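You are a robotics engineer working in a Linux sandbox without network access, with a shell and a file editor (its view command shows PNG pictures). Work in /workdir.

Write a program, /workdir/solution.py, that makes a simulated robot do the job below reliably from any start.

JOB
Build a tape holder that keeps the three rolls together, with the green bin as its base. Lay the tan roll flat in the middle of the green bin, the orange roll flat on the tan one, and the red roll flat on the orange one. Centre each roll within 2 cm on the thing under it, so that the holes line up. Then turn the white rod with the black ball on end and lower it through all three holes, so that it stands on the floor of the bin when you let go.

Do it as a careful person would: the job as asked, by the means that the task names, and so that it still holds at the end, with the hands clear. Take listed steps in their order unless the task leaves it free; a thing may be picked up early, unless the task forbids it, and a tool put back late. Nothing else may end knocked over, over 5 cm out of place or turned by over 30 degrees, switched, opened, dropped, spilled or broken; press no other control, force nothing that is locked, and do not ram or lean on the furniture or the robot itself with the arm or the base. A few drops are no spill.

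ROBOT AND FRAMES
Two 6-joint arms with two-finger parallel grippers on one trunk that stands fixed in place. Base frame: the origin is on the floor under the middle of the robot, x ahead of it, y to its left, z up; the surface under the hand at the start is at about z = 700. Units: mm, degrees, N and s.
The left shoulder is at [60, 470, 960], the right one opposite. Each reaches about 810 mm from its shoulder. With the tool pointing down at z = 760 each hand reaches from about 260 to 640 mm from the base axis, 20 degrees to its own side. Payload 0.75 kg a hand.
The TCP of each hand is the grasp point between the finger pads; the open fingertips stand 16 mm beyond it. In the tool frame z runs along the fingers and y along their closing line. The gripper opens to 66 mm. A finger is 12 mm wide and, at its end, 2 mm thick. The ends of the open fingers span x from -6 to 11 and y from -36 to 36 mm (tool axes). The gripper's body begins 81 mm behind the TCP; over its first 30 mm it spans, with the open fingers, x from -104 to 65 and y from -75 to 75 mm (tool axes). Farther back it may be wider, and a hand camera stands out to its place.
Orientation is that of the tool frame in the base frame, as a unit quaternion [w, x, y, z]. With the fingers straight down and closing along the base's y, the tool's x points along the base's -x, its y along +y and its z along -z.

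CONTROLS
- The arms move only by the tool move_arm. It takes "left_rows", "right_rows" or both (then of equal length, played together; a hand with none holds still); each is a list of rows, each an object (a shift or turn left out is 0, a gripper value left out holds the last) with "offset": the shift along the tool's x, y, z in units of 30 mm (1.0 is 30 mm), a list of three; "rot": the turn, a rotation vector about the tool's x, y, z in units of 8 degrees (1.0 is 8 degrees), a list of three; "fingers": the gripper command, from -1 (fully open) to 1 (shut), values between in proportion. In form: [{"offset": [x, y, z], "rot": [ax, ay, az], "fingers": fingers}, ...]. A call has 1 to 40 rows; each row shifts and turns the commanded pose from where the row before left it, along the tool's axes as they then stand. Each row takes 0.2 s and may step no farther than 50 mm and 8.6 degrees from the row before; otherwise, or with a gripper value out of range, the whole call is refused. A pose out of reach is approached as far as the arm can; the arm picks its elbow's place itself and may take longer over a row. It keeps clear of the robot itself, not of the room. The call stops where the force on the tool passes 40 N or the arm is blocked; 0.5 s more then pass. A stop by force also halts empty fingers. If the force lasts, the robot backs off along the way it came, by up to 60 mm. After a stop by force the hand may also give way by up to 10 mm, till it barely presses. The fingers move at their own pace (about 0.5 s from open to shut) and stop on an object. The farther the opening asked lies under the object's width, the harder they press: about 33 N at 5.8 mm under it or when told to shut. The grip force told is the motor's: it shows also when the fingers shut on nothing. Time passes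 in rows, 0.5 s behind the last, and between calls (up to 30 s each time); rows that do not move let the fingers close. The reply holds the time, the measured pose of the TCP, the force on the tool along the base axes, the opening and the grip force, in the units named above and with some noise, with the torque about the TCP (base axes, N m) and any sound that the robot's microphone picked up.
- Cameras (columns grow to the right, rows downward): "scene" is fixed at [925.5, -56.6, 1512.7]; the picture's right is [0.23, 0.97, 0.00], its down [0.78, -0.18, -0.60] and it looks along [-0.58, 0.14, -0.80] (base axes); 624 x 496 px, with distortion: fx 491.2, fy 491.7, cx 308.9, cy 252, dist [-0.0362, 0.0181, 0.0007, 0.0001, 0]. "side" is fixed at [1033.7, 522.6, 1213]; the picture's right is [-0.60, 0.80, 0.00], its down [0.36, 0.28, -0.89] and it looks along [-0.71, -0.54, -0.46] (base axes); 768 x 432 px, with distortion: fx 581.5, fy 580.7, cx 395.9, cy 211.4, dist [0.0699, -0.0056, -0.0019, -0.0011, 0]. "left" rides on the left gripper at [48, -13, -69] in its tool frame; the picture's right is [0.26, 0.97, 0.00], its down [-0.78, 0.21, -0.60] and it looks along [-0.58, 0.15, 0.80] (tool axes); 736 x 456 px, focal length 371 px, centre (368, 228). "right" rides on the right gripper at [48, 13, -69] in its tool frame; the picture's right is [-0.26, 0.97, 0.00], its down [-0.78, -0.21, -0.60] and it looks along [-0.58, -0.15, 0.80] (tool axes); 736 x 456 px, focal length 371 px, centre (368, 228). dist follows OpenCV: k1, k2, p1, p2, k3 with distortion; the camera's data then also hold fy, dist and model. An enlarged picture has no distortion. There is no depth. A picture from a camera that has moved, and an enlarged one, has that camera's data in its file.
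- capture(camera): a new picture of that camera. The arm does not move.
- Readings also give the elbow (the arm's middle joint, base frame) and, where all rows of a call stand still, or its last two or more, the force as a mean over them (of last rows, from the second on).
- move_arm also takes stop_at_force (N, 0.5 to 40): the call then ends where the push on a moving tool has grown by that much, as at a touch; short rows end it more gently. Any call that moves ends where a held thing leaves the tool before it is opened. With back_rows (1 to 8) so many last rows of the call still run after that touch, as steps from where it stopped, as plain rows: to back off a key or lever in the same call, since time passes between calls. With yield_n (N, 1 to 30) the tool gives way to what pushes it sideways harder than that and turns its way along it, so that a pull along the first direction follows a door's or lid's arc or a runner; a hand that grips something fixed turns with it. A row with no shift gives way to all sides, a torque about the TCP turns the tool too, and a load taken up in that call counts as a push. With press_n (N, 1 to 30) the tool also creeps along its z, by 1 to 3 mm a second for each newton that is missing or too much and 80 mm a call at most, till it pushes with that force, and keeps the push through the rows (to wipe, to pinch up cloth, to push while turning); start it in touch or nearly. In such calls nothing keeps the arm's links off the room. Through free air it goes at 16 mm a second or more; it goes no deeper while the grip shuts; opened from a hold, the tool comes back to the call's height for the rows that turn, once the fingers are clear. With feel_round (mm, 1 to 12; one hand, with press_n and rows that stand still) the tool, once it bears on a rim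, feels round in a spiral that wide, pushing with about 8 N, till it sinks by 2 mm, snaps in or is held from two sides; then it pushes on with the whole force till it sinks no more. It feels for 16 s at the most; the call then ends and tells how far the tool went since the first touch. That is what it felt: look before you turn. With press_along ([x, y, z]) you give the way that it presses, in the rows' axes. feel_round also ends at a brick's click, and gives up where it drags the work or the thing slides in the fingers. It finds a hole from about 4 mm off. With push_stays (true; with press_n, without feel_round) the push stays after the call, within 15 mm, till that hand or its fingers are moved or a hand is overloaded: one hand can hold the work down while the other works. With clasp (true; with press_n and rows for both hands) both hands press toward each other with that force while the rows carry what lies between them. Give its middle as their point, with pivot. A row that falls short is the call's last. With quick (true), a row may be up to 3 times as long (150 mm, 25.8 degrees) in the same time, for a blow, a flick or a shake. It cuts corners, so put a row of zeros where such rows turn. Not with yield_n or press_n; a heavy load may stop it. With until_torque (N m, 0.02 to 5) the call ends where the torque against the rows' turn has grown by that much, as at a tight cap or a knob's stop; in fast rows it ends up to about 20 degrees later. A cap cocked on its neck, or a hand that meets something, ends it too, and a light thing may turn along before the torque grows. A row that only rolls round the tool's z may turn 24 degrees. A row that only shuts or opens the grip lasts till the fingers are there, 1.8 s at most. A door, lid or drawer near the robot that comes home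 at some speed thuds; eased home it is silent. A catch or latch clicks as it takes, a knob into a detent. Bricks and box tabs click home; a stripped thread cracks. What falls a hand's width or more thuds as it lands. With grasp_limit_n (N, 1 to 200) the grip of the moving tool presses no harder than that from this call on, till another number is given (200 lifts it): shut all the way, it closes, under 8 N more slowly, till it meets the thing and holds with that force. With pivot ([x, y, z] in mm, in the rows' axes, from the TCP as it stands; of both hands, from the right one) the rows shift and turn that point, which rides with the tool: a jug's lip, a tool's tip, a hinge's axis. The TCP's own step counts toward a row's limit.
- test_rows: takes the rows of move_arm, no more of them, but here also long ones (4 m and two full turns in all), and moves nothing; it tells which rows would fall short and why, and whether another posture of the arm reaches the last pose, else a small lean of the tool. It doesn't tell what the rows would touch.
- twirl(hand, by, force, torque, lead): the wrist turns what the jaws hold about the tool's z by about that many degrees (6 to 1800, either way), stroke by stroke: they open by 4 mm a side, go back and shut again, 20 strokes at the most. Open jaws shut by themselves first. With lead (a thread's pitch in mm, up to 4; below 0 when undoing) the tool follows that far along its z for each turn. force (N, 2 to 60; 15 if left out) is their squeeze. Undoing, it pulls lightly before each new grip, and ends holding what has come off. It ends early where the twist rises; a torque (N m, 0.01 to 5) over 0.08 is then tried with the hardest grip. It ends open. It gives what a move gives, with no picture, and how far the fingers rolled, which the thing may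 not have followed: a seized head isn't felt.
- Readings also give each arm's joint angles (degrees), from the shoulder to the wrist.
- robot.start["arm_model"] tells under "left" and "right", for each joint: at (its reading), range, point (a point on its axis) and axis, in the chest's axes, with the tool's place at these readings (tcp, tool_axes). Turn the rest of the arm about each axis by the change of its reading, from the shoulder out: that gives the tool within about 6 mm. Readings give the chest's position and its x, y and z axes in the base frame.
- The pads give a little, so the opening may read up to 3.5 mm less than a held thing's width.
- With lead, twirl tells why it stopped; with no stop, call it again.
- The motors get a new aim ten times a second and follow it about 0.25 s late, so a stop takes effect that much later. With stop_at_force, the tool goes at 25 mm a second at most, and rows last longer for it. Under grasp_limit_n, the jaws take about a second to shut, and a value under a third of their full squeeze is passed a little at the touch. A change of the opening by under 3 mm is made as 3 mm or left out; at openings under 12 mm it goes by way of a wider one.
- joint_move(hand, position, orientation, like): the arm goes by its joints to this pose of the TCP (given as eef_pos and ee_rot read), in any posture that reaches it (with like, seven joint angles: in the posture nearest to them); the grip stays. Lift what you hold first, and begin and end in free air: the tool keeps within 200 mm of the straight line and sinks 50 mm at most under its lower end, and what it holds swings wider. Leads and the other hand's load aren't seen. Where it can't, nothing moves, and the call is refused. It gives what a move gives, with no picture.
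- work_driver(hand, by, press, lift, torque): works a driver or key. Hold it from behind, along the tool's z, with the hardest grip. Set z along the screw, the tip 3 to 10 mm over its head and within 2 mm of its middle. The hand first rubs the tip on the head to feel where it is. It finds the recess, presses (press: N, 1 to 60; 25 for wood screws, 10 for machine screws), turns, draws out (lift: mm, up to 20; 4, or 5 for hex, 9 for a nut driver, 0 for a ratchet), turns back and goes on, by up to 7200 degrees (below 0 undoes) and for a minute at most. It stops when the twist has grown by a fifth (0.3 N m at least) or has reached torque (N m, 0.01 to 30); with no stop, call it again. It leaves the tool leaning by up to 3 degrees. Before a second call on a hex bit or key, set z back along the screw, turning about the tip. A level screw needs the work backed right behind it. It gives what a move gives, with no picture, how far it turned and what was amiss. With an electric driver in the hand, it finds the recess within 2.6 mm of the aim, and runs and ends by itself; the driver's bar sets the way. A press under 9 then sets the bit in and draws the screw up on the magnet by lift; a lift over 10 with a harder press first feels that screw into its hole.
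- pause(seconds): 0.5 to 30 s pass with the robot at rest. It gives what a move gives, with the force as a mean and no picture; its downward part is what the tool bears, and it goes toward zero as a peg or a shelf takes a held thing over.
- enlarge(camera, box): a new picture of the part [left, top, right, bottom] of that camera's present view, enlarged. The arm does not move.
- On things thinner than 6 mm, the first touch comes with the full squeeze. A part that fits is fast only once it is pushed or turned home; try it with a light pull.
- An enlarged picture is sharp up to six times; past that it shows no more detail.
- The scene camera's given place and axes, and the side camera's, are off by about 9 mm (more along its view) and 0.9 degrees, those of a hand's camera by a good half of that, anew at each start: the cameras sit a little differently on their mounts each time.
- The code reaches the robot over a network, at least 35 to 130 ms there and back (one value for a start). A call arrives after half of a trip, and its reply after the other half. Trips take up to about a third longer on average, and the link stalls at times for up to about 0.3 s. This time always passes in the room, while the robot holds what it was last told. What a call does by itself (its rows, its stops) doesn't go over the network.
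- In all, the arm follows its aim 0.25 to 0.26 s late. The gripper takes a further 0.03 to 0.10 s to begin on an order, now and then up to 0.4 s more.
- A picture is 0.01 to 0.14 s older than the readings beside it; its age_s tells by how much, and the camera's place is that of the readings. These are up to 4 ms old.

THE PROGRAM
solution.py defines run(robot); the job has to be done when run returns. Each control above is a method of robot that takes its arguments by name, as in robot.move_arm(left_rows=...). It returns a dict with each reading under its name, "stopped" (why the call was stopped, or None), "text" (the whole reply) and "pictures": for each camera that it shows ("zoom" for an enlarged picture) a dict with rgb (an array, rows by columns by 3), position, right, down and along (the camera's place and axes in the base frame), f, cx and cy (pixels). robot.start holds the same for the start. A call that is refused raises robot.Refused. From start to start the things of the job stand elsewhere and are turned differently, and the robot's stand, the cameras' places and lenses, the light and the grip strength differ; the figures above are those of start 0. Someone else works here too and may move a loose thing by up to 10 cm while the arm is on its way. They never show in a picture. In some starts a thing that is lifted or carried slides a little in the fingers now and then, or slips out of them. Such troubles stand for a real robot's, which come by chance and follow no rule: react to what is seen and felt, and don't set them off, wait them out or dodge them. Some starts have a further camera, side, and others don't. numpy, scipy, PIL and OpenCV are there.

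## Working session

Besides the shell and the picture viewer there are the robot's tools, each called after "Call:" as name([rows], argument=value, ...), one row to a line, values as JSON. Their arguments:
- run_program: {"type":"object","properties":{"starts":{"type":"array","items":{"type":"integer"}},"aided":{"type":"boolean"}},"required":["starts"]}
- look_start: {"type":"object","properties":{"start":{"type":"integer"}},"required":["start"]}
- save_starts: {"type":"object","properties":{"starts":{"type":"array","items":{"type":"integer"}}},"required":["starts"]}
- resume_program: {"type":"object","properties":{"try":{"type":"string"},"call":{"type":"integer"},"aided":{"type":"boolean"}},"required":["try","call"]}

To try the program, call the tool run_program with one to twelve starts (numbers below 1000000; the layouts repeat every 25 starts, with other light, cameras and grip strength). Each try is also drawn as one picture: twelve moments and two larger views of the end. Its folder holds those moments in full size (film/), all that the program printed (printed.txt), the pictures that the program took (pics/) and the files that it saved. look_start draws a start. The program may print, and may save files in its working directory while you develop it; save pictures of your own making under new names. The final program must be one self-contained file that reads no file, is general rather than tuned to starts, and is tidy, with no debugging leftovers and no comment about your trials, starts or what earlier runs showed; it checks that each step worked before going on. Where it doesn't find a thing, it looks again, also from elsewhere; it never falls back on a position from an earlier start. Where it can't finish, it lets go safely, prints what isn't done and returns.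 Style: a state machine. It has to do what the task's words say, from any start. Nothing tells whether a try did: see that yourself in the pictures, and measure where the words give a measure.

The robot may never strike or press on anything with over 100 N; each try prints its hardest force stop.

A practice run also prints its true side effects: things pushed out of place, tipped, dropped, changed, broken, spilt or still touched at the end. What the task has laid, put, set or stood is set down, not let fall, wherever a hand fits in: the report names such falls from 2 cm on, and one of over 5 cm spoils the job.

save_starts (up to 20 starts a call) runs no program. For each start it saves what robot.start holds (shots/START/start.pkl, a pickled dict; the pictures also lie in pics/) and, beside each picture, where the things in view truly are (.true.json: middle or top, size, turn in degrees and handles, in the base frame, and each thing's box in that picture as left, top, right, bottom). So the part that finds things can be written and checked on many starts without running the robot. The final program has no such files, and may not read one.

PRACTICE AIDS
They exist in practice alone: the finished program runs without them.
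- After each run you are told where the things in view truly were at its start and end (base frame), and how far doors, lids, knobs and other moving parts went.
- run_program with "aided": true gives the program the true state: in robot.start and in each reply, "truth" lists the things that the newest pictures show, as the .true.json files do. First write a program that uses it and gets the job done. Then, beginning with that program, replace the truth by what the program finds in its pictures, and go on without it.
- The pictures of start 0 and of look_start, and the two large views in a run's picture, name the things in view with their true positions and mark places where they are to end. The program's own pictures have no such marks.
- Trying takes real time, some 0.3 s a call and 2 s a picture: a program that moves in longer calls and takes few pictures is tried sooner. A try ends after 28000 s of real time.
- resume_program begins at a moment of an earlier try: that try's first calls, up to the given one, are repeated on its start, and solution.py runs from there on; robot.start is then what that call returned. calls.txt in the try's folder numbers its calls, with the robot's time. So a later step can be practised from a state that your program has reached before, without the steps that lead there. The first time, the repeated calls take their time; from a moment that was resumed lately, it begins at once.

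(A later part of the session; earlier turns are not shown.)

```bash
cd /workdir; cat src/e_find.py src/f_chain.py src/g_arm.py
```

```text
# ---------------------------------------------------------------- finding things

CELL = 4.0
GRID = np.stack(np.meshgrid(np.arange(100, 900, CELL), np.arange(-720, 720, CELL), indexing="ij"), -1)
HELD_STILL = 1e-3


def from_above(view, colour, z):
    """The colour's likeness at each cell of the grid, in the level plane at height z."""
    points = np.dstack([GRID, np.full(GRID.shape[:2], z)])
    pixels = np.where(view.shows(points, 0)[..., None], view.project(points), -9)
    return view.sample(view.likeness(colour), pixels, cv2.BORDER_CONSTANT)


def table_area(view):
    """The cells within the outline of the table, as far as the picture shows it."""
    table = cv2.morphologyEx((from_above(view, "table", TABLE_Z) > 0.5).astype(np.uint8),
                             cv2.MORPH_OPEN, np.ones((9, 9)))
    area = np.zeros_like(table)
    count, labels, stats, _ = cv2.connectedComponentsWithStats(table)
    if count > 1:
        large = 1 + np.flatnonzero(stats[1:, cv2.CC_STAT_AREA] > 0.15 * stats[1:, cv2.CC_STAT_AREA].max())
        cv2.fillConvexPoly(area, cv2.convexHull(cv2.findNonZero(np.isin(labels, large).astype(np.uint8))), 1)
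    return area


def likely_poses(thing, view, base=TABLE_Z, count=5, askew=False):
    """The poses in which the picture looks most as if the thing lay, flat or askew, at the height `base`."""
    if askew:
        attitudes = [about_z(yaw) @ about_y(-tilt) for yaw in range(0, 360, 15) for tilt in thing.tilts]
    else:
        attitudes = [about_z(yaw) for yaw in thing.yaws]
    area = table_area(view)
    area = cv2.erode(area, np.ones((19, 19))) if isinstance(thing, Bin) else cv2.dilate(area, np.ones((25, 25)))
    border, (rows, columns), peaks = 36, area.shape, []

    @functools.cache
    def layer(colour, level):
        return np.pad(from_above(view, colour, base + 6 * level), border)

    for axes in attitudes:
        height = -(thing.hull @ axes[2]).min()
        score = np.zeros(area.shape, np.float32)
        for colour, points, weight in thing.marks():
            for i, j, level in np.round((points @ axes.T + height * UP) / [CELL, CELL, 6]).astype(int):
                score += weight / len(points) * layer(colour, level)[border + i:, border + j:][:rows, :columns]
        score *= area
        for _ in range(count):
            i, j = np.unravel_index(score.argmax(), score.shape)
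            peaks.append((score[i, j], pose([*GRID[i, j], base + height], axes)))
            cv2.circle(score, (int(j), int(i)), 6, 0, cv2.FILLED)
    poses = []
    peaks.sort(key=lambda peak: -peak[0])
    for score, guess in peaks:
        if len(poses) < count and score > max(0.15, 0.5 * peaks[0][0]) and all(
                apart(guess[:3, 3], p[:3, 3]) > 25 or np.linalg.norm(difference(guess, p)[3:]) > 25 for p in poses):
            poses.append(guess)
    return poses


def doubt_of(thing, shift, angle):
    """How far a fit may move the thing. What lies flat stays flat."""
    if thing.tilt < 0.1:
        return [shift, shift, HELD_STILL, HELD_STILL, HELD_STILL, angle]
    return [shift] * 3 + [angle] * 3


def best_fit(thing, views, guesses, others, doubt=None, reaches=(16, 8, 4, 2)):
    """Fits the thing from each guess and leaves it in the best sound pose. Gives that fit's share, or 0."""
    best, known = (0.0, 0.0, thing.pose), thing.position
    for guess in guesses:
        thing.pose = guess
        fit = Fit([(view, thing) for view in views], {thing: doubt or doubt_of(thing, 30, 20)}, reaches, others)
        stayed = np.linalg.norm(thing.position - known) < 20  # Elsewhere, its colours have to tell it from others.
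        if fit.merit() > best[0] and any(stayed or thing.coloured_right(view) for view in fit.witnesses(thing)):
            best = fit.merit(), fit.share(), thing.pose
    thing.pose = best[2]
    return best[1]

# ---------------------------------------------------------------- arm kinematics

class Chain:
    """One arm's joints: swing, shoulder, elbow, forearm roll, wrist bend and wrist roll."""

    UPPER, OFFSET, FOREARM, HAND = 300.0, 59.55, 300.0, 199.8

    def __init__(self, start, hand):
        model = start["arm_model"][hand]
        self.shoulder = np.array(start["chest position"]) + model["point"][1]
        self.low, self.high = np.delete(model["range"], 2, axis=0).T  # The third of the seven is fixed.

    def links(self, joints):
        """The elbow, the wrist and the tool's pose."""
        axes = about_z(joints[0]) @ about_y(joints[1])
        elbow = self.shoulder + axes @ [self.OFFSET, 0, self.UPPER]
        axes = axes @ about_y(joints[2])
        wrist = elbow + axes[:, 2] * self.FOREARM
        axes = axes @ about_z(joints[3]) @ about_y(joints[4]) @ about_z(joints[5])
        return elbow, wrist, pose(wrist + axes[:, 2] * self.HAND, axes)

    def forward(self, joints):
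        return self.links(joints)[2]

    def solve(self, tool):
        """The joint angles, elbow up and wrist bent forward, and how much reach is to spare."""
        arm = tool[:3, 3] - tool[:3, 2] * self.HAND - self.shoulder
        upper, span = np.hypot(self.UPPER, self.OFFSET), np.linalg.norm(arm)
        spare = upper + self.FOREARM - span
        bend = np.arccos(np.clip((span ** 2 - upper ** 2 - self.FOREARM ** 2) / (2 * upper * self.FOREARM), -1, 1))
        lift = np.arctan2(self.FOREARM * np.sin(bend), upper + self.FOREARM * np.cos(bend))
        kink = np.arctan2(self.OFFSET, self.UPPER)
        swing = bearing(arm)
        shoulder = np.degrees(np.arctan2(np.hypot(arm[0], arm[1]), arm[2]) - lift - kink)
        elbow = np.degrees(bend + kink)
        rest = (about_z(swing) @ about_y(shoulder + elbow)).T @ tool[:3, :3]
        roll = bearing(rest[:, 2])
        wrist = np.degrees(np.arccos(np.clip(rest[2, 2], -1, 1)))
        spin = bearing(((about_z(roll) @ about_y(wrist)).T @ rest)[:, 0])
        return np.array([swing, shoulder, elbow, roll, wrist, spin]), spare

    def jacobian(self, joints):
        """Shift and turn of the tool for one degree of each joint."""
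        here = self.forward(joints)
        return np.array([difference(self.forward(joints + 0.01 * step), here) / 0.01 for step in np.eye(6)]).T


# ---------------------------------------------------------------- moving an arm

class Trouble(Exception):
    """A step has not gone as it should."""


class Arm:
    """One arm. `tool` is where its tool truly is, as far as the pictures have told."""

    OPEN = 66.0
    AT_REST = np.array([0.0, 1, 1, 0, 0, 0])
    AS_LENGTHS = np.array([1, 1, 1, 3, 3, 3.0])

    def __init__(self, robot, hand):
        self.robot, self.hand = robot, hand
        self.chain = Chain(robot.start, hand)
        self.offsets, self.remainder, self.sighted = np.zeros(6), np.zeros(6), False
        self.slack, self.opening = self.AT_REST, self.OPEN
        self.read(robot.start)
        picture = robot.start["pictures"][hand]
        self.gains = colour_balance(picture["rgb"])
        mount = Body(inverse(self.tool) @ camera_pose(picture))
        sight = View(picture, mount, self.gains), Fingers(self.width)
        Fit([sight], {mount: [3.5, 3.5, 3.5, 0.3, 0.3, 0.3]}, (12, 6, 3, 1.5))
        self.mount = mount.pose

    def read(self, reply):
        axes = Rotation.from_quat(np.roll(reply[self.hand + "_ee_rot"], -1)).as_matrix()
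        self.joints = self.chain.solve(pose(reply[self.hand + "_eef_pos"], axes))[0]
        self.width = reply[self.hand + "_width"]

    @property
    def tool(self):
        return moved(self.chain.forward(self.joints + self.offsets), self.remainder[:3], self.remainder[3:])

    def view(self):
        picture = self.robot.capture(camera=self.hand)["pictures"][self.hand]
        self.gains = colour_balance(picture["rgb"], self.gains)
        return View(picture, Body(self.tool), self.gains, self.mount)

    def learn(self, tool):
        """Takes the tool's pose as a picture shows it, and puts the difference down to the joints."""
        joints = self.joints + self.offsets
        slopes = self.chain.jacobian(joints) * self.AS_LENGTHS[:, None]
        error = difference(tool, self.chain.forward(joints)) * self.AS_LENGTHS
        self.offsets = self.offsets + np.linalg.solve(slopes.T @ slopes + np.eye(6), slopes.T @ error)
        self.remainder = difference(tool, self.chain.forward(self.joints + self.offsets))
        self.sighted = True

    def solve(self, tool):
        """The joint readings at which the tool is in this pose, and the reach to spare."""
        joints, spare = self.chain.solve(moved(tool, -self.remainder[:3], -self.remainder[3:]))
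        return joints - self.offsets, spare

    def ease(self, tool):
        """How far the pose is from the arm's limits and from a straight wrist; below 0 it won't do."""
        joints, spare = self.solve(tool)
        room = np.minimum(joints - self.chain.low, self.chain.high - joints) - [10, 1.5, 5, 75, 10, 15]
        return min(spare - 10, 2 * (joints[4] - 14), *(room * [2, 5, 2, 2, 2, 2]))

    def coordinates(self, tool):
        """Distance and bearing from the shoulder, height, spin of the wrist and lean of the fingers."""
        place = tool[:3, 3] - self.chain.shoulder
        upright = turn_onto(tool[:3, 2], -UP) @ tool[:3, :3]
        roll = self.solve(tool)[0][5]
        spin = roll + wrap(bearing(place) - bearing(-upright[:, 0]) - roll)
        return np.r_[np.hypot(*place[:2]), bearing(place), place[2], spin, turn_vector(upright.T @ tool[:3, :3])]

    def pose_at(self, coordinates):
        distance, swing, height, spin = coordinates[:4]
        return pose(self.chain.shoulder + distance * heading(swing) + height * UP,
                    about_z(swing - spin) @ DOWN @ turn(coordinates[4:]))

    def between(self, start, end, step):
        """Poses after `start` up to `end`, on an arc about the shoulder and at most `step` apart."""
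        a, b = self.coordinates(start), self.coordinates(end)
        change = abs(b - a)
        length = np.linalg.norm([change[0], np.radians(change[1]) * max(a[0], b[0]), change[2]])
        angle = abs(b[1] - a[1] - b[3] + a[3]) + np.linalg.norm(change[4:])
        count = int(np.ceil(max(length / step, 4 * angle / step, 1)))
        return [self.pose_at(a + (b - a) * (i + 1) / count) for i in range(count)]

    def command(self, joints):
        """The pose to ask for so that the joints, which drag by their friction, come to these angles."""
        reach = apart(self.chain.links(joints)[1], self.chain.shoulder)
        drag = np.array([0.13, 1.04 + 0.0016 * (reach - 450), 0.36, 0.13, 0.15, 0.17])
        return self.chain.forward(joints + [0, -0.25 - drag[1], -0.45, 0, 0.1, 0] + drag * self.slack)

    def go(self, *tools, step=24.0):
        """Moves the tool through the poses, by about `step` mm a row."""
        joints, commands = self.joints, [self.command(self.joints)]
        for start, end, following in zip((self.tool, *tools), tools, (*tools[1:], tools[-1])):
            for tool in self.between(start, end, step):
                aim, spare = self.solve(tool)
                self.slack = np.clip(self.slack + (aim - joints) / 0.06, -1, 1)
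                last, command = commands[-1], self.command(aim)
                size = difference(command, last)
                bend = abs(aim[2] - joints[2]) / (2 + max(spare, 0) / 10)  # A stretched elbow has to go slowly.
                count = int(np.ceil(max(np.linalg.norm(size[:3]) / 40, np.linalg.norm(size[3:]) / 8, bend, 1)))
                commands += [blend(last, command, (i + 1) / count) for i in range(count)]
                joints = aim
            if angle_between(end[:3, 3] - start[:3, 3], following[:3, 3] - end[:3, 3]) > 50:
                commands.append(commands[-1])  # The arm trails: it is let catch up at corners and at the end.
        steps = [inverse(a) @ b for a, b in zip(commands, commands[1:])]
        rows = [{"offset": (s[:3, 3] / 30).tolist(), "rot": (turn_vector(s[:3, :3]) / 8).tolist()} for s in steps]
        for first in range(0, len(rows), 40):
            self.play(rows[first:first + 40])

    def settle(self, tool, tolerance):
        """Nudges the tool till it is within the tolerance of the pose, and tells whether it is."""
        for _ in range(3):
            if self.miss(tool) > tolerance:
                self.go(tool)
        return self.miss(tool) <= tolerance

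    @property
    def empty(self):
        return self.width < 8

    def miss(self, tool):
        return np.linalg.norm(tool[:3, 3] - self.tool[:3, 3])

    def grip(self, opening, force=200.0):
        self.opening = min(opening, self.OPEN)
        self.play([{}], grasp_limit_n=force)

    def play(self, rows, **options):
        options[self.hand + "_rows"] = [dict(row, fingers=1 - 2 * self.opening / self.OPEN) for row in rows]
        reply = self.robot.move_arm(**options)
        self.read(reply)
        if reply["stopped"]:
            self.slack = self.AT_REST
            raise Trouble(f"the {self.hand} arm was {reply['stopped']}")
```

```bash
cd /workdir; cat src/h_world.py
```

```text
# ---------------------------------------------------------------- what the cameras have shown

class World:
    """The things of the job. One that is in a hand, or whose place isn't known, is not `found`."""

    CLUTTER_TOP = TABLE_Z + 72

    def __init__(self, robot):
        self.robot = robot
        self.bin, self.rod = Bin(), Rod()
        self.rolls = [Roll("tan", 48), Roll("orange", 50), Roll("red", 48)]
        self.order = [self.bin, *self.rolls, self.rod]
        self.views = {name: View(picture, Body(camera_pose(picture)), colour_balance(picture["rgb"]))
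                      for name, picture in robot.start["pictures"].items() if name not in HANDS}
        self.aligned = self.anchored = False
        self.surveyed = list(self.views.values())
        self.bare = self.tidy = np.full(GRID.shape[:2], 99.0)

    @property
    def things(self):
        return [thing for thing in self.order if thing.found]

    @property
    def holder(self):
        """The bin and what is in its place on it, from the bottom up."""
        return list(itertools.takewhile(self.in_place, self.order))

    @property
    def wanted(self):
        """The first thing that isn't in its place yet, if any."""
        return next((thing for thing in self.order if not self.in_place(thing)), None)

    def seat(self, thing):
        """Where the thing's middle belongs, given the things that go under it."""
        under = self.order[1:self.order.index(thing)]
        middle = np.mean([other.position for other in under or [self.bin]], axis=0)
        height = Rod.HALF if thing is self.rod else thing.rest + sum(2 * roll.rest for roll in under)
        return np.r_[middle[:2], TABLE_Z + Bin.FLOOR_Z + height]

    def in_place(self, thing):
        """Whether the thing is seen where it belongs, and was set down there rather than dropped."""
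        if thing is self.bin or not thing.found:
            return thing.found
        if not thing.laid:
            return False
        seat = self.seat(thing)
        if thing is self.rod:
            return thing.tilt > 65 and apart(thing.position, seat) < 25 and abs(thing.position[2] - seat[2]) < 10
        under = self.order[self.order.index(thing) - 1]
        return apart(thing.position, under.position) < 14 and thing.lies_on(seat[2] - thing.rest)

    def blocker(self, thing):
        """A later thing that has come to lie in the holder or on this thing, if any."""
        for other in self.order[:self.order.index(thing):-1]:
            if other.found and other.position[2] > TABLE_Z + other.rest + 5:
                if apart(other.position, self.bin.position) < 110 or thing.distance(other.points).min() < 12:
                    return other
        return None

    def covered(self, thing):
        """Whether the thing is a roll that another one hides by lying on it."""
        return thing.found and thing in self.rolls and any(
            roll.found and apart(roll.position, thing.position) < 45 and roll.position[2] > thing.position[2] + 30
            for roll in self.rolls)

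    def under_bin(self, thing, place):
        """Whether that place on the table is taken by the bin."""
        return (thing is not self.bin and self.bin.found
                and np.all(abs(to_local(self.bin.pose, place[:3, 3])[:2]) < Bin.BODY))

    def settle(self, thing):
        """A thing that seems to lie flat on the table or on its seat is taken to do so exactly."""
        if not self.under_bin(thing, thing.pose):
            if thing.lies_on(TABLE_Z, 10):
                thing.level(TABLE_Z)
        elif thing in self.rolls and thing.lies_on(base := self.seat(thing)[2] - thing.rest):
            thing.level(base)

    def room(self, points, ignore=None):
        """How far the points keep from the things."""
        return min([thing.distance(points).min() for thing in self.things if thing is not ignore], default=999.0)

    def clutter_room(self, points):
        """How far the points keep from whatever else is on the table."""
        return np.maximum(self.lookup(self.tidy, points), points[:, 2] - self.CLUTTER_TOP).min()

    def clearance(self, points):
        return min(self.room(points), self.clutter_room(points), points[:, 2].min() - TABLE_Z)

    @staticmethod
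    def lookup(chart, points):
        cells = np.clip(np.round((points[:, :2] - GRID[0, 0]) / CELL), 0, np.array(chart.shape) - 1)
        return chart[tuple(cells.astype(int).T)]

    # The fixed cameras

    def wide_views(self):
        for name, view in self.views.items():
            self.views[name] = View(self.robot.capture(camera=name)["pictures"][name], view.body, view.gains)
        return list(self.views.values())

    def close_views(self, points):
        """Enlarged pictures of the points, from those of the fixed cameras that take them in."""
        views = []
        for name, view in self.views.items():
            if view.shows(points).mean() > 0.5:
                pixels = view.project(points)
                box = np.r_[np.maximum(pixels.min(0) - 18, 0), np.minimum(pixels.max(0) + 18, view.size)]
                picture = self.robot.enlarge(camera=name, box=box.astype(int).tolist())["pictures"]["zoom"]
                views.append(View(picture, view.body, view.gains))
        return views

    def survey(self):
        """Takes a thorough look at everything; the arms are out of the way."""
        count = len(self.order) + 1
        while len(self.holder) < count:  # A thing that has left the holder has uncovered another.
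            count = len(self.holder)
            for thing in self.refresh(self.check_holder(), thorough=True):
                thing.found = False
        self.surveyed = list(self.views.values())
        self.chart_table()

    def check_holder(self):
        """Looks closely at the holder, also for a next thing that is missing. Gives what is seen on it."""
        holder, wanted = self.holder, self.wanted
        missing = wanted is not None and not wanted.found and wanted is not self.bin
        if len(holder) + missing < 2:
            return []
        close = self.close_views(np.r_[self.bin.points, self.bin.points + 60 * (len(holder) - 1) * UP])
        fit = self.adjust(close, {}, (6, 3, 1.5), holder, shift=2.0)
        seen = [thing for thing in holder if fit.witnesses(thing, share=0.6)]
        if missing:
            seat, shifts = self.seat(wanted), [np.zeros(3), *(20 * circle(6))]
            if wanted is self.rod:
                guesses = [pose(seat + s / 2, turn_onto(Rod.AXIS, 2 * Rod.HALF * UP + s)) for s in shifts]
            else:
                guesses = [pose(seat + s) for s in shifts]
            wanted.found = best_fit(wanted, close, guesses, self.things, [15, 15, 5, 8, 8, 8]) > 0.6
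            self.settle(wanted)
            seen += [wanted] * wanted.found
        return seen

    def refresh(self, skipped=(), thorough=False):
        """Looks for the things with the fixed cameras. Gives those that they don't show."""
        views = self.wide_views()
        if not self.aligned:
            self.align(*views)
        return [thing for thing in (self.bin, self.rod, *self.rolls[::-1])
                if thing not in skipped and not self.covered(thing)
                and not self.track(thing, views, thorough and thing.handled)]

    def align(self, first, *others):
        """Sets the fixed cameras' poses so that they agree with each other and with the things' sizes."""
        for thing in self.order:
            self.locate(thing, [first])
        for view in others:
            shifts = []
            for thing in self.things:
                known = thing.pose
                near = [guess for guess in likely_poses(thing, view) if apart(guess[:3, 3], known[:3, 3]) < 70]
                if best_fit(thing, [view], near, self.things):
                    shifts.append(known[:3, 3] - thing.position)
                thing.pose = known
            if shifts:
                view.body.pose = moved(view.body.pose, np.median(shifts, axis=0))
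        cameras = {view.body: [10, 10, 10, 1, 1, 1] for view in (first, *others)}
        self.adjust([first, *others], cameras, (14, 8, 4, 2))
        close = [view for thing in self.things for view in self.close_views(thing.points)]
        self.adjust(close, cameras, (8, 4, 3, 2, 1.5, 1.5), shift=12.0)
        self.aligned = len(self.things) > 1

    def track(self, thing, views, thorough):
        """Follows the thing in the wide pictures, and checks any change in close ones. Tells whether it is seen."""
        before, found, riders = thing.pose, thing.found, self.holder[1:] if thing is self.bin else []
        share = self.locate(thing, views, thorough)
        change = np.linalg.norm(difference(thing.pose, before))
        guesses = [before] * found + [thing.pose] * bool(share and (change > 8 or not found))
        thing.pose, thing.found = before, found
        if found and share > 0.6 and change < 3:
            return True
        close = [view for guess in guesses for view in self.close_views(to_world(guess, thing.hull))]
        if not best_fit(thing, close, guesses, self.things, reaches=(12, 6, 3, 1.5)):
            return False
        thing.found = True
        self.settle(thing)
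        for rider in riders:
            rider.pose = moved(rider.pose, thing.position - before[:3, 3])
        return True

    def locate(self, thing, views, thorough=False):
        """Finds the thing in the pictures, where it was or elsewhere. Gives the share of it that they show."""
        before = thing.pose
        share = thing.found and best_fit(thing, views, [before], self.things, reaches=(8, 4, 2))
        if share < 0.65 or apart(thing.position, before[:3, 3]) > 4:
            guesses = [p for view in views for p in likely_poses(thing, view) if not self.under_bin(thing, p)]
            share = best_fit(thing, views, [before] * thing.found + guesses, self.things)
        if thorough and thing.tilts and share < 0.72:
            share = self.locate_askew(thing, views, share)
        if share:
            thing.found = True
            self.settle(thing)
        return share

    def locate_askew(self, thing, views, share):
        """Tries the poses that a fall may leave a thing in, and keeps one that beats the share clearly."""
        flat, guesses = thing.pose, [thing.pose] * (share > 0)
        for view, height, askew in itertools.product(views, (0, 55, 110), (False, True)):
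            guesses += likely_poses(thing, view, TABLE_Z + height, 4 if askew else 1, askew)
        better = best_fit(thing, views, guesses, self.things, [30, 30, 30, 20, 20, 20])
        lowest = thing.points[:, 2].min() - TABLE_Z
        if better > max(share + 0.12, 0.45) and lowest > -25 and (thing.tilt > 8 or lowest > 25 or not share):
            return better
        thing.pose = flat
        return share

    def adjust(self, views, free, reaches, things=None, shift=5.0):
        """Fits the things and the `free` bodies together."""
        things = self.things if things is None else things
        free = {**{thing: doubt_of(thing, shift, shift / 2) for thing in things}, **free}
        return Fit(list(itertools.product(views, things)), free, reaches, {*self.things, *things})

    def chart_table(self):
        """Charts how far each cell is from where the table isn't seen bare, and from clutter."""
        bare, area = np.zeros((2, *GRID.shape[:2]), bool)
        for view in self.surveyed:
            eye, behind = view.camera[:3, 3], np.zeros(GRID.shape[:2], np.uint8)
            for thing in self.things:
                cast = eye + (thing.points - eye) * ((TABLE_Z - eye[2]) / (thing.points[:, 2:] - eye[2]))
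                cells = ((cast[:, :2] - GRID[0, 0]) / CELL).astype(np.int32)[:, ::-1]
                cv2.fillConvexPoly(behind, cv2.convexHull(cells.copy()), 1)
            outline = table_area(view) > 0
            bare |= outline & (from_above(view, "table", TABLE_Z) > 0.5)
            area |= outline & (cv2.dilate(behind, np.ones((7, 7))) == 0)
        clutter = cv2.morphologyEx((area & ~bare).astype(np.uint8), cv2.MORPH_OPEN, np.ones((5, 5)))
        bare = cv2.morphologyEx(bare.astype(np.uint8), cv2.MORPH_CLOSE, np.ones((3, 3)))
        self.bare = CELL * cv2.distanceTransform(bare, cv2.DIST_L2, 3)
        self.tidy = CELL * np.minimum(cv2.distanceTransform(1 - clutter, cv2.DIST_L2, 3), 25)

    # The hands' cameras

    def take_bearings(self, arm, target):
        """Learns from a picture of the target, and of what is near it, where the hand truly is."""
        view, believed = arm.view(), arm.tool
        leeway = 25 if arm.sighted else 75
        guesses, best = [believed], None
        if not arm.sighted:
            base = target.position[2] - target.rest
            guesses += [moved(believed, target.position - p[:3, 3]) for p in likely_poses(target, view, base, 3)]
        for guess in guesses:
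            view.body.pose = guess
            fit = Fit([(view, thing) for thing in self.things], {view.body: [10, 10, 8, 4, 4, 4]},
                      (10, 5, 2.5) if arm.sighted else (25, 12, 6, 3), self.things)
            if apart(view.body.position, believed[:3, 3]) < leeway and (best is None or fit.merit() > best[0]):
                best = fit.merit(), view.body.pose
        view.body.pose = best[1] if best else believed
        if not best or not best_fit(target, [view], [target.pose], self.things):
            arm.sighted = False
            raise Trouble(f"the {arm.hand} hand's camera doesn't show the {target.name} where it was")
        self.adjust([view], {view.body: [5, 5, 5, 2, 2, 2]}, (3, 1.5), shift=2.0)
        if not self.anchored:  # The arm tells the hand's place better than the fixed cameras do.
            shift, self.anchored = (believed[:3, 3] - view.body.position) * [1, 1, 0], True
            for body in (view.body, *self.things, *(fixed.body for fixed in self.views.values())):
                body.pose = moved(body.pose, shift)
            self.chart_table()
        arm.learn(view.body.pose)

    def look_for(self, thing, arm):
        """Looks for the thing with the fixed cameras and then with the hand's. Tells whether it is found."""
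        if self.track(thing, self.wide_views(), thorough=True):
            return True
        view = arm.view()
        Fit([(view, other) for other in self.things], {view.body: [8, 8, 8, 4, 4, 4]}, (30, 15, 8, 4), self.things)
        return self.locate(thing, [view], thorough=True) > 0

    @staticmethod
    def measure(arm, thing, guesses):
        """Sees how the thing sits in the fingers, from guesses in the tool's frame. Gives that and the picture."""
        view, options = arm.view(), []
        view.body.pose = np.eye(4)
        for thing.pose in guesses:
            fit = Fit([(view, thing)], {thing: [6, 2, 8, 4, 8, 4]}, (10, 6, 3, 1.5))
            if fit.witnesses(thing, share=0.4):
                change = difference(thing.pose, guesses[0]) * [0.2, 0.2, 0.2, 0.4, 0.4, 0.4]
                options.append((fit.merit() - np.linalg.norm(change), thing.pose))
        held = max(options, key=lambda option: option[0])[1] if options else guesses[0]
        view.body.pose, thing.pose = arm.tool, arm.tool @ held
        if not options:
            raise Trouble(f"the {thing.name} isn't seen in the fingers")
        return held, view

    def relate(self, arm, thing, guesses):
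        """Sees how the held thing sits in the fingers and where it is among the others. Gives the former."""
        view = self.measure(arm, thing, guesses)[1]
        near = [other for other in self.things if apart(other.position, thing.position) < 120]
        close = self.close_views(np.vstack([other.points for other in (thing, *near)]))
        free = {thing: [10, 10, 8, 6, 6, 6], view.body: [6, 6, 4, 1.5, 1.5, 1.5]}
        views, things = [view, *close], [*self.things, thing]
        fit = self.adjust(views, free, (14, 8, 4, 2, 1.5), things, shift=2.0)
        if close and not set(close) & set(fit.witnesses(thing)):  # The hand may be farther off than thought.
            merit, wider = fit.merit(), self.adjust(views, free, (30, 14, 8, 4, 2, 1.5), things, shift=2.0)
            if wider.merit() > merit + 10:
                fit = wider
            else:
                wider.undo()
        if near and not any(fit.witnesses(other, share=0.35) for other in near):
            raise Trouble(f"what is under the {thing.name} isn't seen where it was")
        arm.learn(view.body.pose)
        return inverse(view.body.pose) @ thing.pose

    def inspect(self, arm, thing):
        """Takes a close look at a thing that the hand has just let go."""
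        view, close = arm.view(), self.close_views(thing.points)
        free = {thing: [6] * 6, view.body: [3, 3, 2, 1, 1, 1]}
        thing.found = bool(self.adjust([view, *close], free, (12, 6, 3, 1.5), shift=2.0).witnesses(thing))
        self.settle(thing)
```

```bash
cd /workdir; cat src/i_plan.py
```

```text
# ---------------------------------------------------------------- planning a move

Grip = collections.namedtuple("Grip", "opening least most force")
WALL = Grip(opening=44, least=13, most=23, force=200)  # A roll by its wall, one finger in the hole.
FACES = Grip(opening=66, least=42, most=53, force=200)  # A roll that stands on edge.
TUBE = Grip(opening=38, least=20, most=29, force=200)
BALL = Grip(opening=56, least=33, most=44, force=10)  # So light that the rod pivots and comes to hang.
PAD = np.array([3.0, 0, 0])  # The middle between the finger pads, in the tool frame.
FINGERTIP = 16.0
LEANS = (0, 10, -10, 20, -20, 25, -25, 30, -30, 36, -36, 42, -42)
MOST_LAG = 22.0  # How far off plumb the fingers' friction may keep the hanging rod.
TIGHTEST = -8.0  # The least ease with which a move is carried through once the thing is in the hand.
TOPPLING = 42.0  # A roll that stood on edge is let go at this tilt, from which it sinks flat.
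HAND_BODY = np.array([*itertools.product(np.linspace(-104, 65, 6), np.linspace(-75, 75, 5), (-81, -111)),
                      *itertools.product((30, 70), (-35, 0, 35), (-50,)),
                      *itertools.product((-50, 50), (-50, 50), (-150, -200))], float)
# The two lower rolls have little play in the bin. Each goes in tilted, nudges one long wall with
# its low side and then comes level: height over its seat, shift toward that wall, and tilt.
INTO_THE_BIN = {
    "tan roll": ((74, 0, 8), (53, 0, 8), (51, 8, 8), (36, 5, 5), (22, 2.5, 0), (-1, 2.5, 0)),
    "orange roll": ((30, 0, 8), (7, 0, 8), (6.5, 8, 8), (2.5, 4.5, 3), (-1.5, 3, 0)),
}


@functools.cache
def finger_points(opening):
    tip, root = np.array([FINGERTIP, -1.3, 8.5, 1.5]), np.array([-55, -19, 22, 23])
    return np.array([(x, side * (opening / 2 + y), z) for z, back, front, thickness in np.linspace(tip, root, 9)
                     for x, y in ((back, thickness), (front, thickness), (PAD[0], 0)) for side in (-1, 1)])


def wall_grasps(roll, most_lean):
    """For each way of holding the wall, the tool's poses round the ring, in the roll's frame."""
    face = np.eye(3) if roll.axis[2] > 0 else DOWN
    for side, lean in itertools.product((90, -90), LEANS):
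        if abs(lean) <= most_lean:
            half = max(33 - 0.57 * abs(lean), 13) / 2  # Leaning fingers wedge in the ring if they go deep.
            first = (pose([roll.WALL_MIDDLE, 0, roll.rest - half], about_z(side) @ DOWN @ about_y(lean))
                     @ pose(-PAD - UP * (FINGERTIP - half / np.cos(np.radians(lean)))))
            yield [pose(axes=face @ about_z(angle)) @ first for angle in range(0, 360, 15)]


def face_grasps(roll):
    """The tool's poses across the two faces of a roll on edge, in the roll's frame."""
    for side in (90, -90):
        first = pose([roll.WALL_MIDDLE, 0, 0], about_y(-90) @ about_z(side)) @ pose(-PAD)
        yield [pose(axes=about_z(angle)) @ first for angle in range(0, 360, 10)]


def rod_grasps(rod, grip):
    """The tool's poses at the ball or across the middle of the tube, in the rod's frame."""
    middle, sways = (rod.point(rod.BALL_X), (0, 8, -8)) if grip is BALL else (rod.position, (0, 12, -12, 24, -24))
    for yaw, lean in itertools.product(range(0, 360, 30 if rod.tilt > 78 else 180), LEANS):
        attitudes = {sway: about_z(bearing(rod.axis) + yaw) @ DOWN @ turn([sway, 0, 0]) @ about_y(lean)
                     for sway in sways}
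        yield [inverse(rod.pose) @ pose(middle, axes) @ pose(-PAD - UP * (2 + abs(sway) / 4))
               for sway, axes in attitudes.items()]


class Move:
    """One arm's taking of one thing, to put it in the holder or, if `spot` is a pose, on the table there."""

    def __init__(self, world, arm, thing, grip, grasp, least_ease):
        self.world, self.arm, self.thing, self.grip, self.grasp = world, arm, thing, grip, grasp
        self.held, self.hanging, self.spot = inverse(grasp), grip is BALL, None
        self.opening = 30 if grip is WALL and world.under_bin(thing, thing.pose) else grip.opening
        self.yaw, self.side, self.setbacks, self.least_ease = 0.0, 1, 0, least_ease

    @property
    def into_bin(self):
        return self.spot is None and self.thing.name in INTO_THE_BIN

    def guesses(self):
        """How the thing may sit in the fingers by now: as last seen, or turned and slid in them."""
        if self.grip is BALL:
            turns = itertools.product((0, 12, -12), (0, 12, -12, 25, -25), [0])
            return [pose(axes=turn(vector)) @ self.held for vector in turns]
        slides = itertools.product((0, 10, 20, 30), (0, 15, -15, 30, -30, 50, -50))
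        return [self.held] + [pose(z * UP, about_y(angle)) @ inverse(self.grasp) for z, angle in slides]

    def rate(self, tools, opening):
        """How well the arm takes the poses and the hand fits in at the last of them."""
        ease = 30.0
        for tool in reversed(tools):
            ease = min(ease, self.arm.ease(tool))
            if ease < self.least_ease:
                return -np.inf
        fingers, body = to_world(tools[-1], finger_points(opening)), to_world(tools[-1], HAND_BODY)
        room = min(self.world.room(fingers, self.thing) - 2, self.world.room(body) - 8, body[:, 2].min() - TABLE_Z - 12)
        if room < min(self.least_ease, 0) / 6 or fingers[:, 2].min() < TABLE_Z + 2.5:
            return -np.inf
        tidy = self.world.clutter_room(np.r_[fingers, body])
        lean = angle_between(tools[-1][:3, 2], -UP)
        awkward = 0.3 * lean + (0.025 if self.grip is WALL else 0.008) * lean ** 2
        return ease + 1.5 * min(room, 15) + 2 * min(tidy, 15) - awkward

    # Taking it

    @property
    def pick(self):
        return self.thing.pose @ self.grasp

    def way_up(self):
        """The tool's poses as it lifts the thing. The rod's ball rises on an arc, toward the foot if need be."""
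        pick, rod = self.pick, self.thing
        if not self.hanging:
            return [raised(pick, 35)]
        under = [other.points[:, 2].max() for other in self.world.things
                 if other is not rod and apart(other.position, rod.position) < 0.7 * other.radius]
        rise = max(max(under, default=TABLE_Z) + Rod.HALF + Rod.BALL_X + 30 - pick[2, 3], 35)
        tops = {pull: moved(pick, rise * UP - pull * rod.axis * [1, 1, 0]) for pull in (0, 80, 160)}
        pull = max(tops, key=lambda pull: min(self.arm.ease(tops[pull]), 22))
        return [moved(pick, rise * np.sin(a) * UP - pull * (1 - np.cos(a)) * rod.axis * [1, 1, 0])
                for a in np.radians((15, 35, 60, 90))]

    def rate_pick(self):
        pick = self.pick
        if pick[2, 2] > -0.5 or self.arm.ease(pick) < self.least_ease:
            return -np.inf
        in_sight = self.grip is BALL and self.held[0, 0] > 0  # The camera looks toward the tool's -x.
        return self.rate([backed(pick, 90), self.way_up()[-1], pick], self.opening) + 12 * in_sight

    # Turning the rod on end

    @property
    def hang(self):
        """The angle between the fingers and the rod."""
        return np.degrees(np.arctan2(self.held[0, 0], -self.held[2, 0]))

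    def hung(self, tool, lag):
        """The rod's pose once it has swung in the fingers till it is no more than `lag` off plumb."""
        rod = tool @ self.held
        swing = turn(unit(np.cross(rod[:3, 0], UP)) * max(angle_between(rod[:3, 0], UP) - lag, 0))
        ball = to_world(rod, Rod.BALL_X * Rod.AXIS)
        return pose(ball, swing) @ moved(rod, -ball)

    def best_hang(self):
        """The merit of the best angle between the fingers and the rod for putting it down, and that angle."""
        trial, hangs, merits = copy.copy(self), np.arange(-6, 73, 6), []
        for hang in hangs:
            axes = about_y(90 - hang)
            trial.held = pose(PAD + 2 * UP - Rod.BALL_X * axes[:, 0], axes)
            merits.append(max(trial.rate_drop() for trial.yaw, trial.side in trial.turns()))
        return max((min(merits[i - 2:i + 2]), hangs[i]) for i in range(2, len(hangs) - 1))

    def turning_place(self, hang):
        """An upright pose nearby from which the tool can lean well past `hang` with the rod hanging free."""
        arm, options = self.arm, []
        here = arm.coordinates(arm.tool)
        height = TABLE_Z + Rod.HALF + Rod.BALL_X + 40 - arm.chain.shoulder[2]
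        for distance, swing, spin in itertools.product(
                range(340, 600, 50), here[1] + np.arange(-40, 41, 10), (-150, -120, -90, 90, 120, 150)):
            upright = arm.pose_at([distance, swing, height, spin, 0, 0, 0])
            tools = [upright @ pose(axes=about_y(hang + more)) for more in (-10, 10, MOST_LAG + 4)]
            ease = min(arm.ease(tool) for tool in tools)
            if ease > 0:
                room = min(self.world.clearance(np.r_[to_world(tool, HAND_BODY), self.load(tool)]) for tool in tools)
                bare = self.world.lookup(self.world.bare, upright[None, :3, 3])[0]
                detour = 0.05 * arm.miss(upright) + 0.03 * abs(spin - here[3]) - 0.1 * abs(spin)
                options.append((min(ease, 20) + 2 * min(room, 34) + 0.3 * min(bare, 80) - detour, upright))
        if not options:
            raise Trouble(f"the {arm.hand} arm has no room to turn the rod")
        return max(options, key=lambda option: option[0])[1]

    # Putting it down

    @property
    def goal(self):
        """Where the thing's middle is to end."""
        if self.spot is None:
            return self.world.seat(self.thing)
        height = Rod.HALF if self.grip is BALL else self.thing.rest
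        if self.grip is FACES:
            height = heading(TOPPLING) @ [height, Roll.OUTER - 1, 0]
        return np.r_[self.spot[:2, 3], TABLE_Z + height]

    @property
    def is_down(self):
        if self.grip is WALL:
            return self.thing.lies_on(self.goal[2] - self.thing.rest, 3.6)
        return self.thing.position[2] < self.goal[2] + 7

    def holding(self, middle, yaw):
        """The tool's pose in which the thing is at `middle` and lies or stands as it is to."""
        axis = DOWN @ self.held[:3, :3] @ self.thing.AXIS
        aim = UP if self.grip is BALL else self.thing.flat_axis(axis)
        if self.grip is FACES:
            aim = heading(TOPPLING) @ [self.side * UP, unit(axis * [1, 1, 0]), np.zeros(3)]
        axes = about_z(yaw) @ turn_onto(axis, aim) @ DOWN
        return pose(middle - axes @ self.held[:3, 3], axes)

    def way_down(self):
        """The tool's poses from over the goal down to it."""
        world, middle = self.world, self.goal
        if not self.into_bin:
            tool = self.holding(middle, self.yaw)
            heights = (164, 110, -4.5) if self.grip is BALL and self.spot is None else (30, 10, -1.5)
            return [raised(tool, height) for height in heights]
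        tool = self.holding(middle, bearing(world.bin.pose[:3, 0]) + self.yaw)
        across = self.side * world.bin.pose[:3, 1]
        return [pose(middle + height * UP + shift * across, turn(tilt * np.cross(UP, across))) @ moved(tool, -middle)
                for height, shift, tilt in INTO_THE_BIN[self.thing.name]]

    def turns(self):
        """The yaws of the tool, and the sides to tilt to, with which the thing can be put down."""
        if self.into_bin:  # Two flats have to face the long walls, and the one in the fingers a short wall.
            return itertools.product((72, 108, 252, 288), (1, -1))
        if self.grip is TUBE:
            axis = self.holding(UP, 0)[:3, :3] @ self.held[:3, 0]
            return [(bearing(self.spot[:3, 0]) - bearing(axis), 1)]
        return itertools.product(range(0, 360, 15), (1, -1) if self.grip is FACES else (1,))

    def rate_drop(self):
        way = self.way_down()
        eye = way[0] @ self.arm.mount
        holes_in_sight = self.grip is BALL and angle_between(eye[:3, 2], way[0][:3, 3] - 250 * UP - eye[:3, 3]) < 42
        return self.rate(way, self.grip.most) + 10 * holes_in_sight

    def choose_drop(self, start):
        """Settles on the best way to put the thing down, coming from the pose `start`. Gives its merit."""
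        if self.hanging:
            return self.best_hang()[0]
        spin, options = self.arm.coordinates(start)[3], []
        for self.yaw, self.side in self.turns():
            merit = self.rate_drop()
            if merit > -np.inf:
                merit -= 0.06 * abs(self.arm.coordinates(self.way_down()[0])[3] - spin)
            options.append((merit, self.yaw, self.side))
        merit, self.yaw, self.side = max(options)
        return merit

    def load(self, tool):
        """Points on the thing while the tool holds it in that pose."""
        frames = [self.hung(tool, lag) for lag in (0, MOST_LAG)] if self.hanging else [tool @ self.held]
        return np.vstack([to_world(frame, self.thing.hull) for frame in frames])


def route(world, arm, end, load=None):
    """A low way for the tool to a pose over `end` that keeps the hand and its load clear of everything."""
    start = arm.tool
    hand = np.r_[finger_points(round(max(arm.opening, arm.width))), HAND_BODY]

    def room(tool):
        return world.clearance(to_world(tool, hand) if load is None else np.r_[to_world(tool, hand), load(tool)])

    def height_range(tool):
        """The lowest and the highest good height over that pose. A stretched arm makes do with less room."""
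        column = [raised(tool, lift) for lift in range(0, 260, 8)]
        column = [tool for tool in column if arm.ease(tool) > -10]
        for tools, enough, least in (([t for t in column if arm.solve(t)[1] > 22], 32, 14), (column, 14, 6)):
            low = next((tool for tool in tools if room(tool) >= enough), None)
            if low is None and tools:
                low = max(tools, key=lambda tool: round(room(tool)))
            if tools and room(low) > least:
                return low[2, 3], tools[-1][2, 3]
        return (tool[2, 3], tool[2, 3] + 30) if tool is start else None

    first, last, options = arm.coordinates(start), arm.coordinates(end), []
    for lean, bulge in itertools.product((1, 0), (0, -60, 60, -130)):
        via = arm.pose_at((first + last) / 2 * [1, 1, 1, 1, lean, lean, lean] + bulge * np.eye(7)[0])
        tools = [start, *arm.between(start, via, 22), *arm.between(via, end, 22)]
        ranges = list(itertools.takewhile(lambda found: found is not None, map(height_range, tools)))
        if len(ranges) == len(tools):
            (floors, ceilings), steps = np.transpose(ranges), np.arange(len(tools))
            heights = np.minimum(np.max(floors - 14 * abs(steps - steps[:, None]), axis=1), ceilings)
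            tools = [raised(tool, height - tool[2, 3]) for tool, height in zip(tools, heights)]
            strains = [max(25 - arm.solve(tool)[1], 0) for tool in tools]
            if max(strains) <= max(strains[0], strains[-1]) + 2:
                return tools
            options.append((max(strains), tools))
    if not options:
        raise Trouble(f"the {arm.hand} arm has no clear way to where it is to go")
    return min(options, key=lambda option: option[0])[1]


class Planner:
    """Chooses moves. It shuns the tool's poses in `failed`, from which earlier moves went wrong."""

    def __init__(self, world, arms, failed):
        self.world, self.arms, self.failed = world, arms, failed
        self.drops, self.most_lean, self.least_ease = {}, 0, 0

    def choose(self, thing):
        """The next move that brings the thing toward its place.

        Upright fingers hold a roll best, but a stretched arm takes its own friction for a push.
        """
        blocker = self.world.blocker(thing)
        flat_enough = thing is self.world.rod or thing.tilt < (7 if thing.name in INTO_THE_BIN else 45)
        for self.most_lean, self.least_ease in ((20, 16), (30, 16), (30, 9), (42, 9), (42, 0)):
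            if blocker:
                move = self.relay(blocker, onward=False)
            else:
                move = flat_enough and self.direct(thing)[1] or self.relay(thing)
            move = move or not flat_enough and self.relay(thing, onward=False)
            if move:
                move.least_ease -= 7  # It is kept even if a closer look shows it to be a little tighter.
                return move
        return None

    def kinds(self, thing, to_table):
        """Grips, each with a list of grasps that hold the thing alike."""
        if isinstance(thing, Rod):
            grip = TUBE if to_table and thing.tilt < 45 else BALL
            return [(grip, grasps) for grasps in rod_grasps(thing, grip)]
        if thing.tilt > 45:
            return [(FACES, grasps) for grasps in face_grasps(thing)]
        return [(WALL, grasps) for grasps in wall_grasps(thing, self.most_lean)]

    def best_pick(self, arm, thing, grip, grasps):
        def merit(move):
            alike = sum(np.linalg.norm(difference(move.pick, tool)) < 30 for tool in self.failed)
            return move.rate_pick() - 20 * alike

        moves = [Move(self.world, arm, thing, grip, grasp, self.least_ease) for grasp in grasps]
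        return max(((merit(move), move) for move in moves), key=lambda option: option[0])

    def direct(self, thing):
        """The best single move of the thing into the holder, with its merit."""
        best = -np.inf, None
        for arm, (kind, (grip, grasps)) in itertools.product(self.arms, enumerate(self.kinds(thing, False))):
            key = arm, self.least_ease, grip is BALL or (kind, self.most_lean)
            if self.drops.get(key, 0) > -np.inf:
                merit, move = self.best_pick(arm, thing, grip, grasps)
                if merit > -np.inf:
                    if key not in self.drops:
                        self.drops[key] = move.choose_drop(move.pick)
                    best = max(best, (merit + self.drops[key], move), key=lambda option: option[0])
        return best

    def spots(self, thing):
        """Poses in which the thing would lie on bare table with room round it, the handiest first."""
        world, spots = self.world, []
        for place, yaw in itertools.product(GRID[::6, ::6].reshape(-1, 2), thing.yaws[::4]):
            spot = pose([*place, TABLE_Z + thing.rest], about_z(yaw))
            handle = to_world(spot, [Rod.BALL_X * (thing is world.rod), 0, 0])
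            reach = min(apart(handle, arm.chain.shoulder) for arm in self.arms)
            if 260 < reach < 620 and world.lookup(world.bare, spot[None, :3, 3]) > 20:
                points = to_world(spot, thing.hull)
                if world.lookup(world.bare, points).min() > 10 and world.room(points, thing) > 24:
                    spots.append((apart(place, thing.position) + 0.5 * apart(handle, world.bin.position), spot))
        return [spot for _, spot in sorted(spots, key=lambda option: option[0])]

    def relay(self, thing, onward=True):
        """A move of the thing to a spot on the table; if `onward`, to one from which it can go into the holder."""
        picks = [self.best_pick(arm, thing, *kind) for arm in self.arms for kind in self.kinds(thing, True)]
        picks = sorted((pick for pick in picks if pick[0] > -np.inf), key=lambda pick: -pick[0])[:10]
        here, options = thing.pose, []
        for spot in self.spots(thing)[:300] if picks else ():
            thing.pose = spot
            further = self.direct(thing)[0] if onward else 0.0
            thing.pose = here
            for merit, move in picks if further > -np.inf else ():
                move = copy.copy(move)
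                move.spot = spot
                merit += further + move.choose_drop(move.pick)
                if merit > -np.inf:
                    options.append((merit, move))
            if len({id(move.spot) for _, move in options}) >= 8:
                break
        return max(options, key=lambda option: option[0], default=(-np.inf, None))[1]

    def divert(self, move):
        """Gives a move that is under way a spot on the table as its goal, and tells whether there is one."""
        spots = self.spots(move.thing)
        for move.least_ease, move.spot in itertools.product((16, 0), spots):
            if move.choose_drop(move.arm.tool) > -np.inf:
                move.least_ease = TIGHTEST
                return True
        return False


def parking_pose(world, arm):
    """A pose near the shoulder in which the arm hides little of the table."""
    outward = np.sign(arm.chain.shoulder[1])
    table = np.array(list(itertools.product(range(320, 640, 75), range(-400, 401, 80), [TABLE_Z + 40])), float)

    def hiding(tool):
        elbow, wrist, _ = arm.chain.links(arm.solve(tool)[0])
        links = np.r_[np.linspace(elbow, wrist, 6), np.linspace(wrist, tool[:3, 3], 5)]
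        total = 0.0
        for view in world.views.values():
            eye = view.camera[:3, 3]
            off = np.linalg.norm(np.cross(unit(table - eye)[:, None], links - eye), axis=-1).min(1)
            total += np.exp(-(off / 110) ** 2).sum()
        return total + 0.01 * abs(arm.coordinates(tool)[1])

    return min((arm.pose_at([270, outward * swing, 40, 0, 0, 0, 0]) for swing in (-5, 20, 45, 70)), key=hiding)


def lookouts(arm):
    """Poses from which the hand's camera takes in the table."""
    inward = -np.sign(arm.chain.shoulder[1])
    return [arm.pose_at([300, inward * swing, 20, 0, 0, 0, 0]) for swing in (20, 55)]
```

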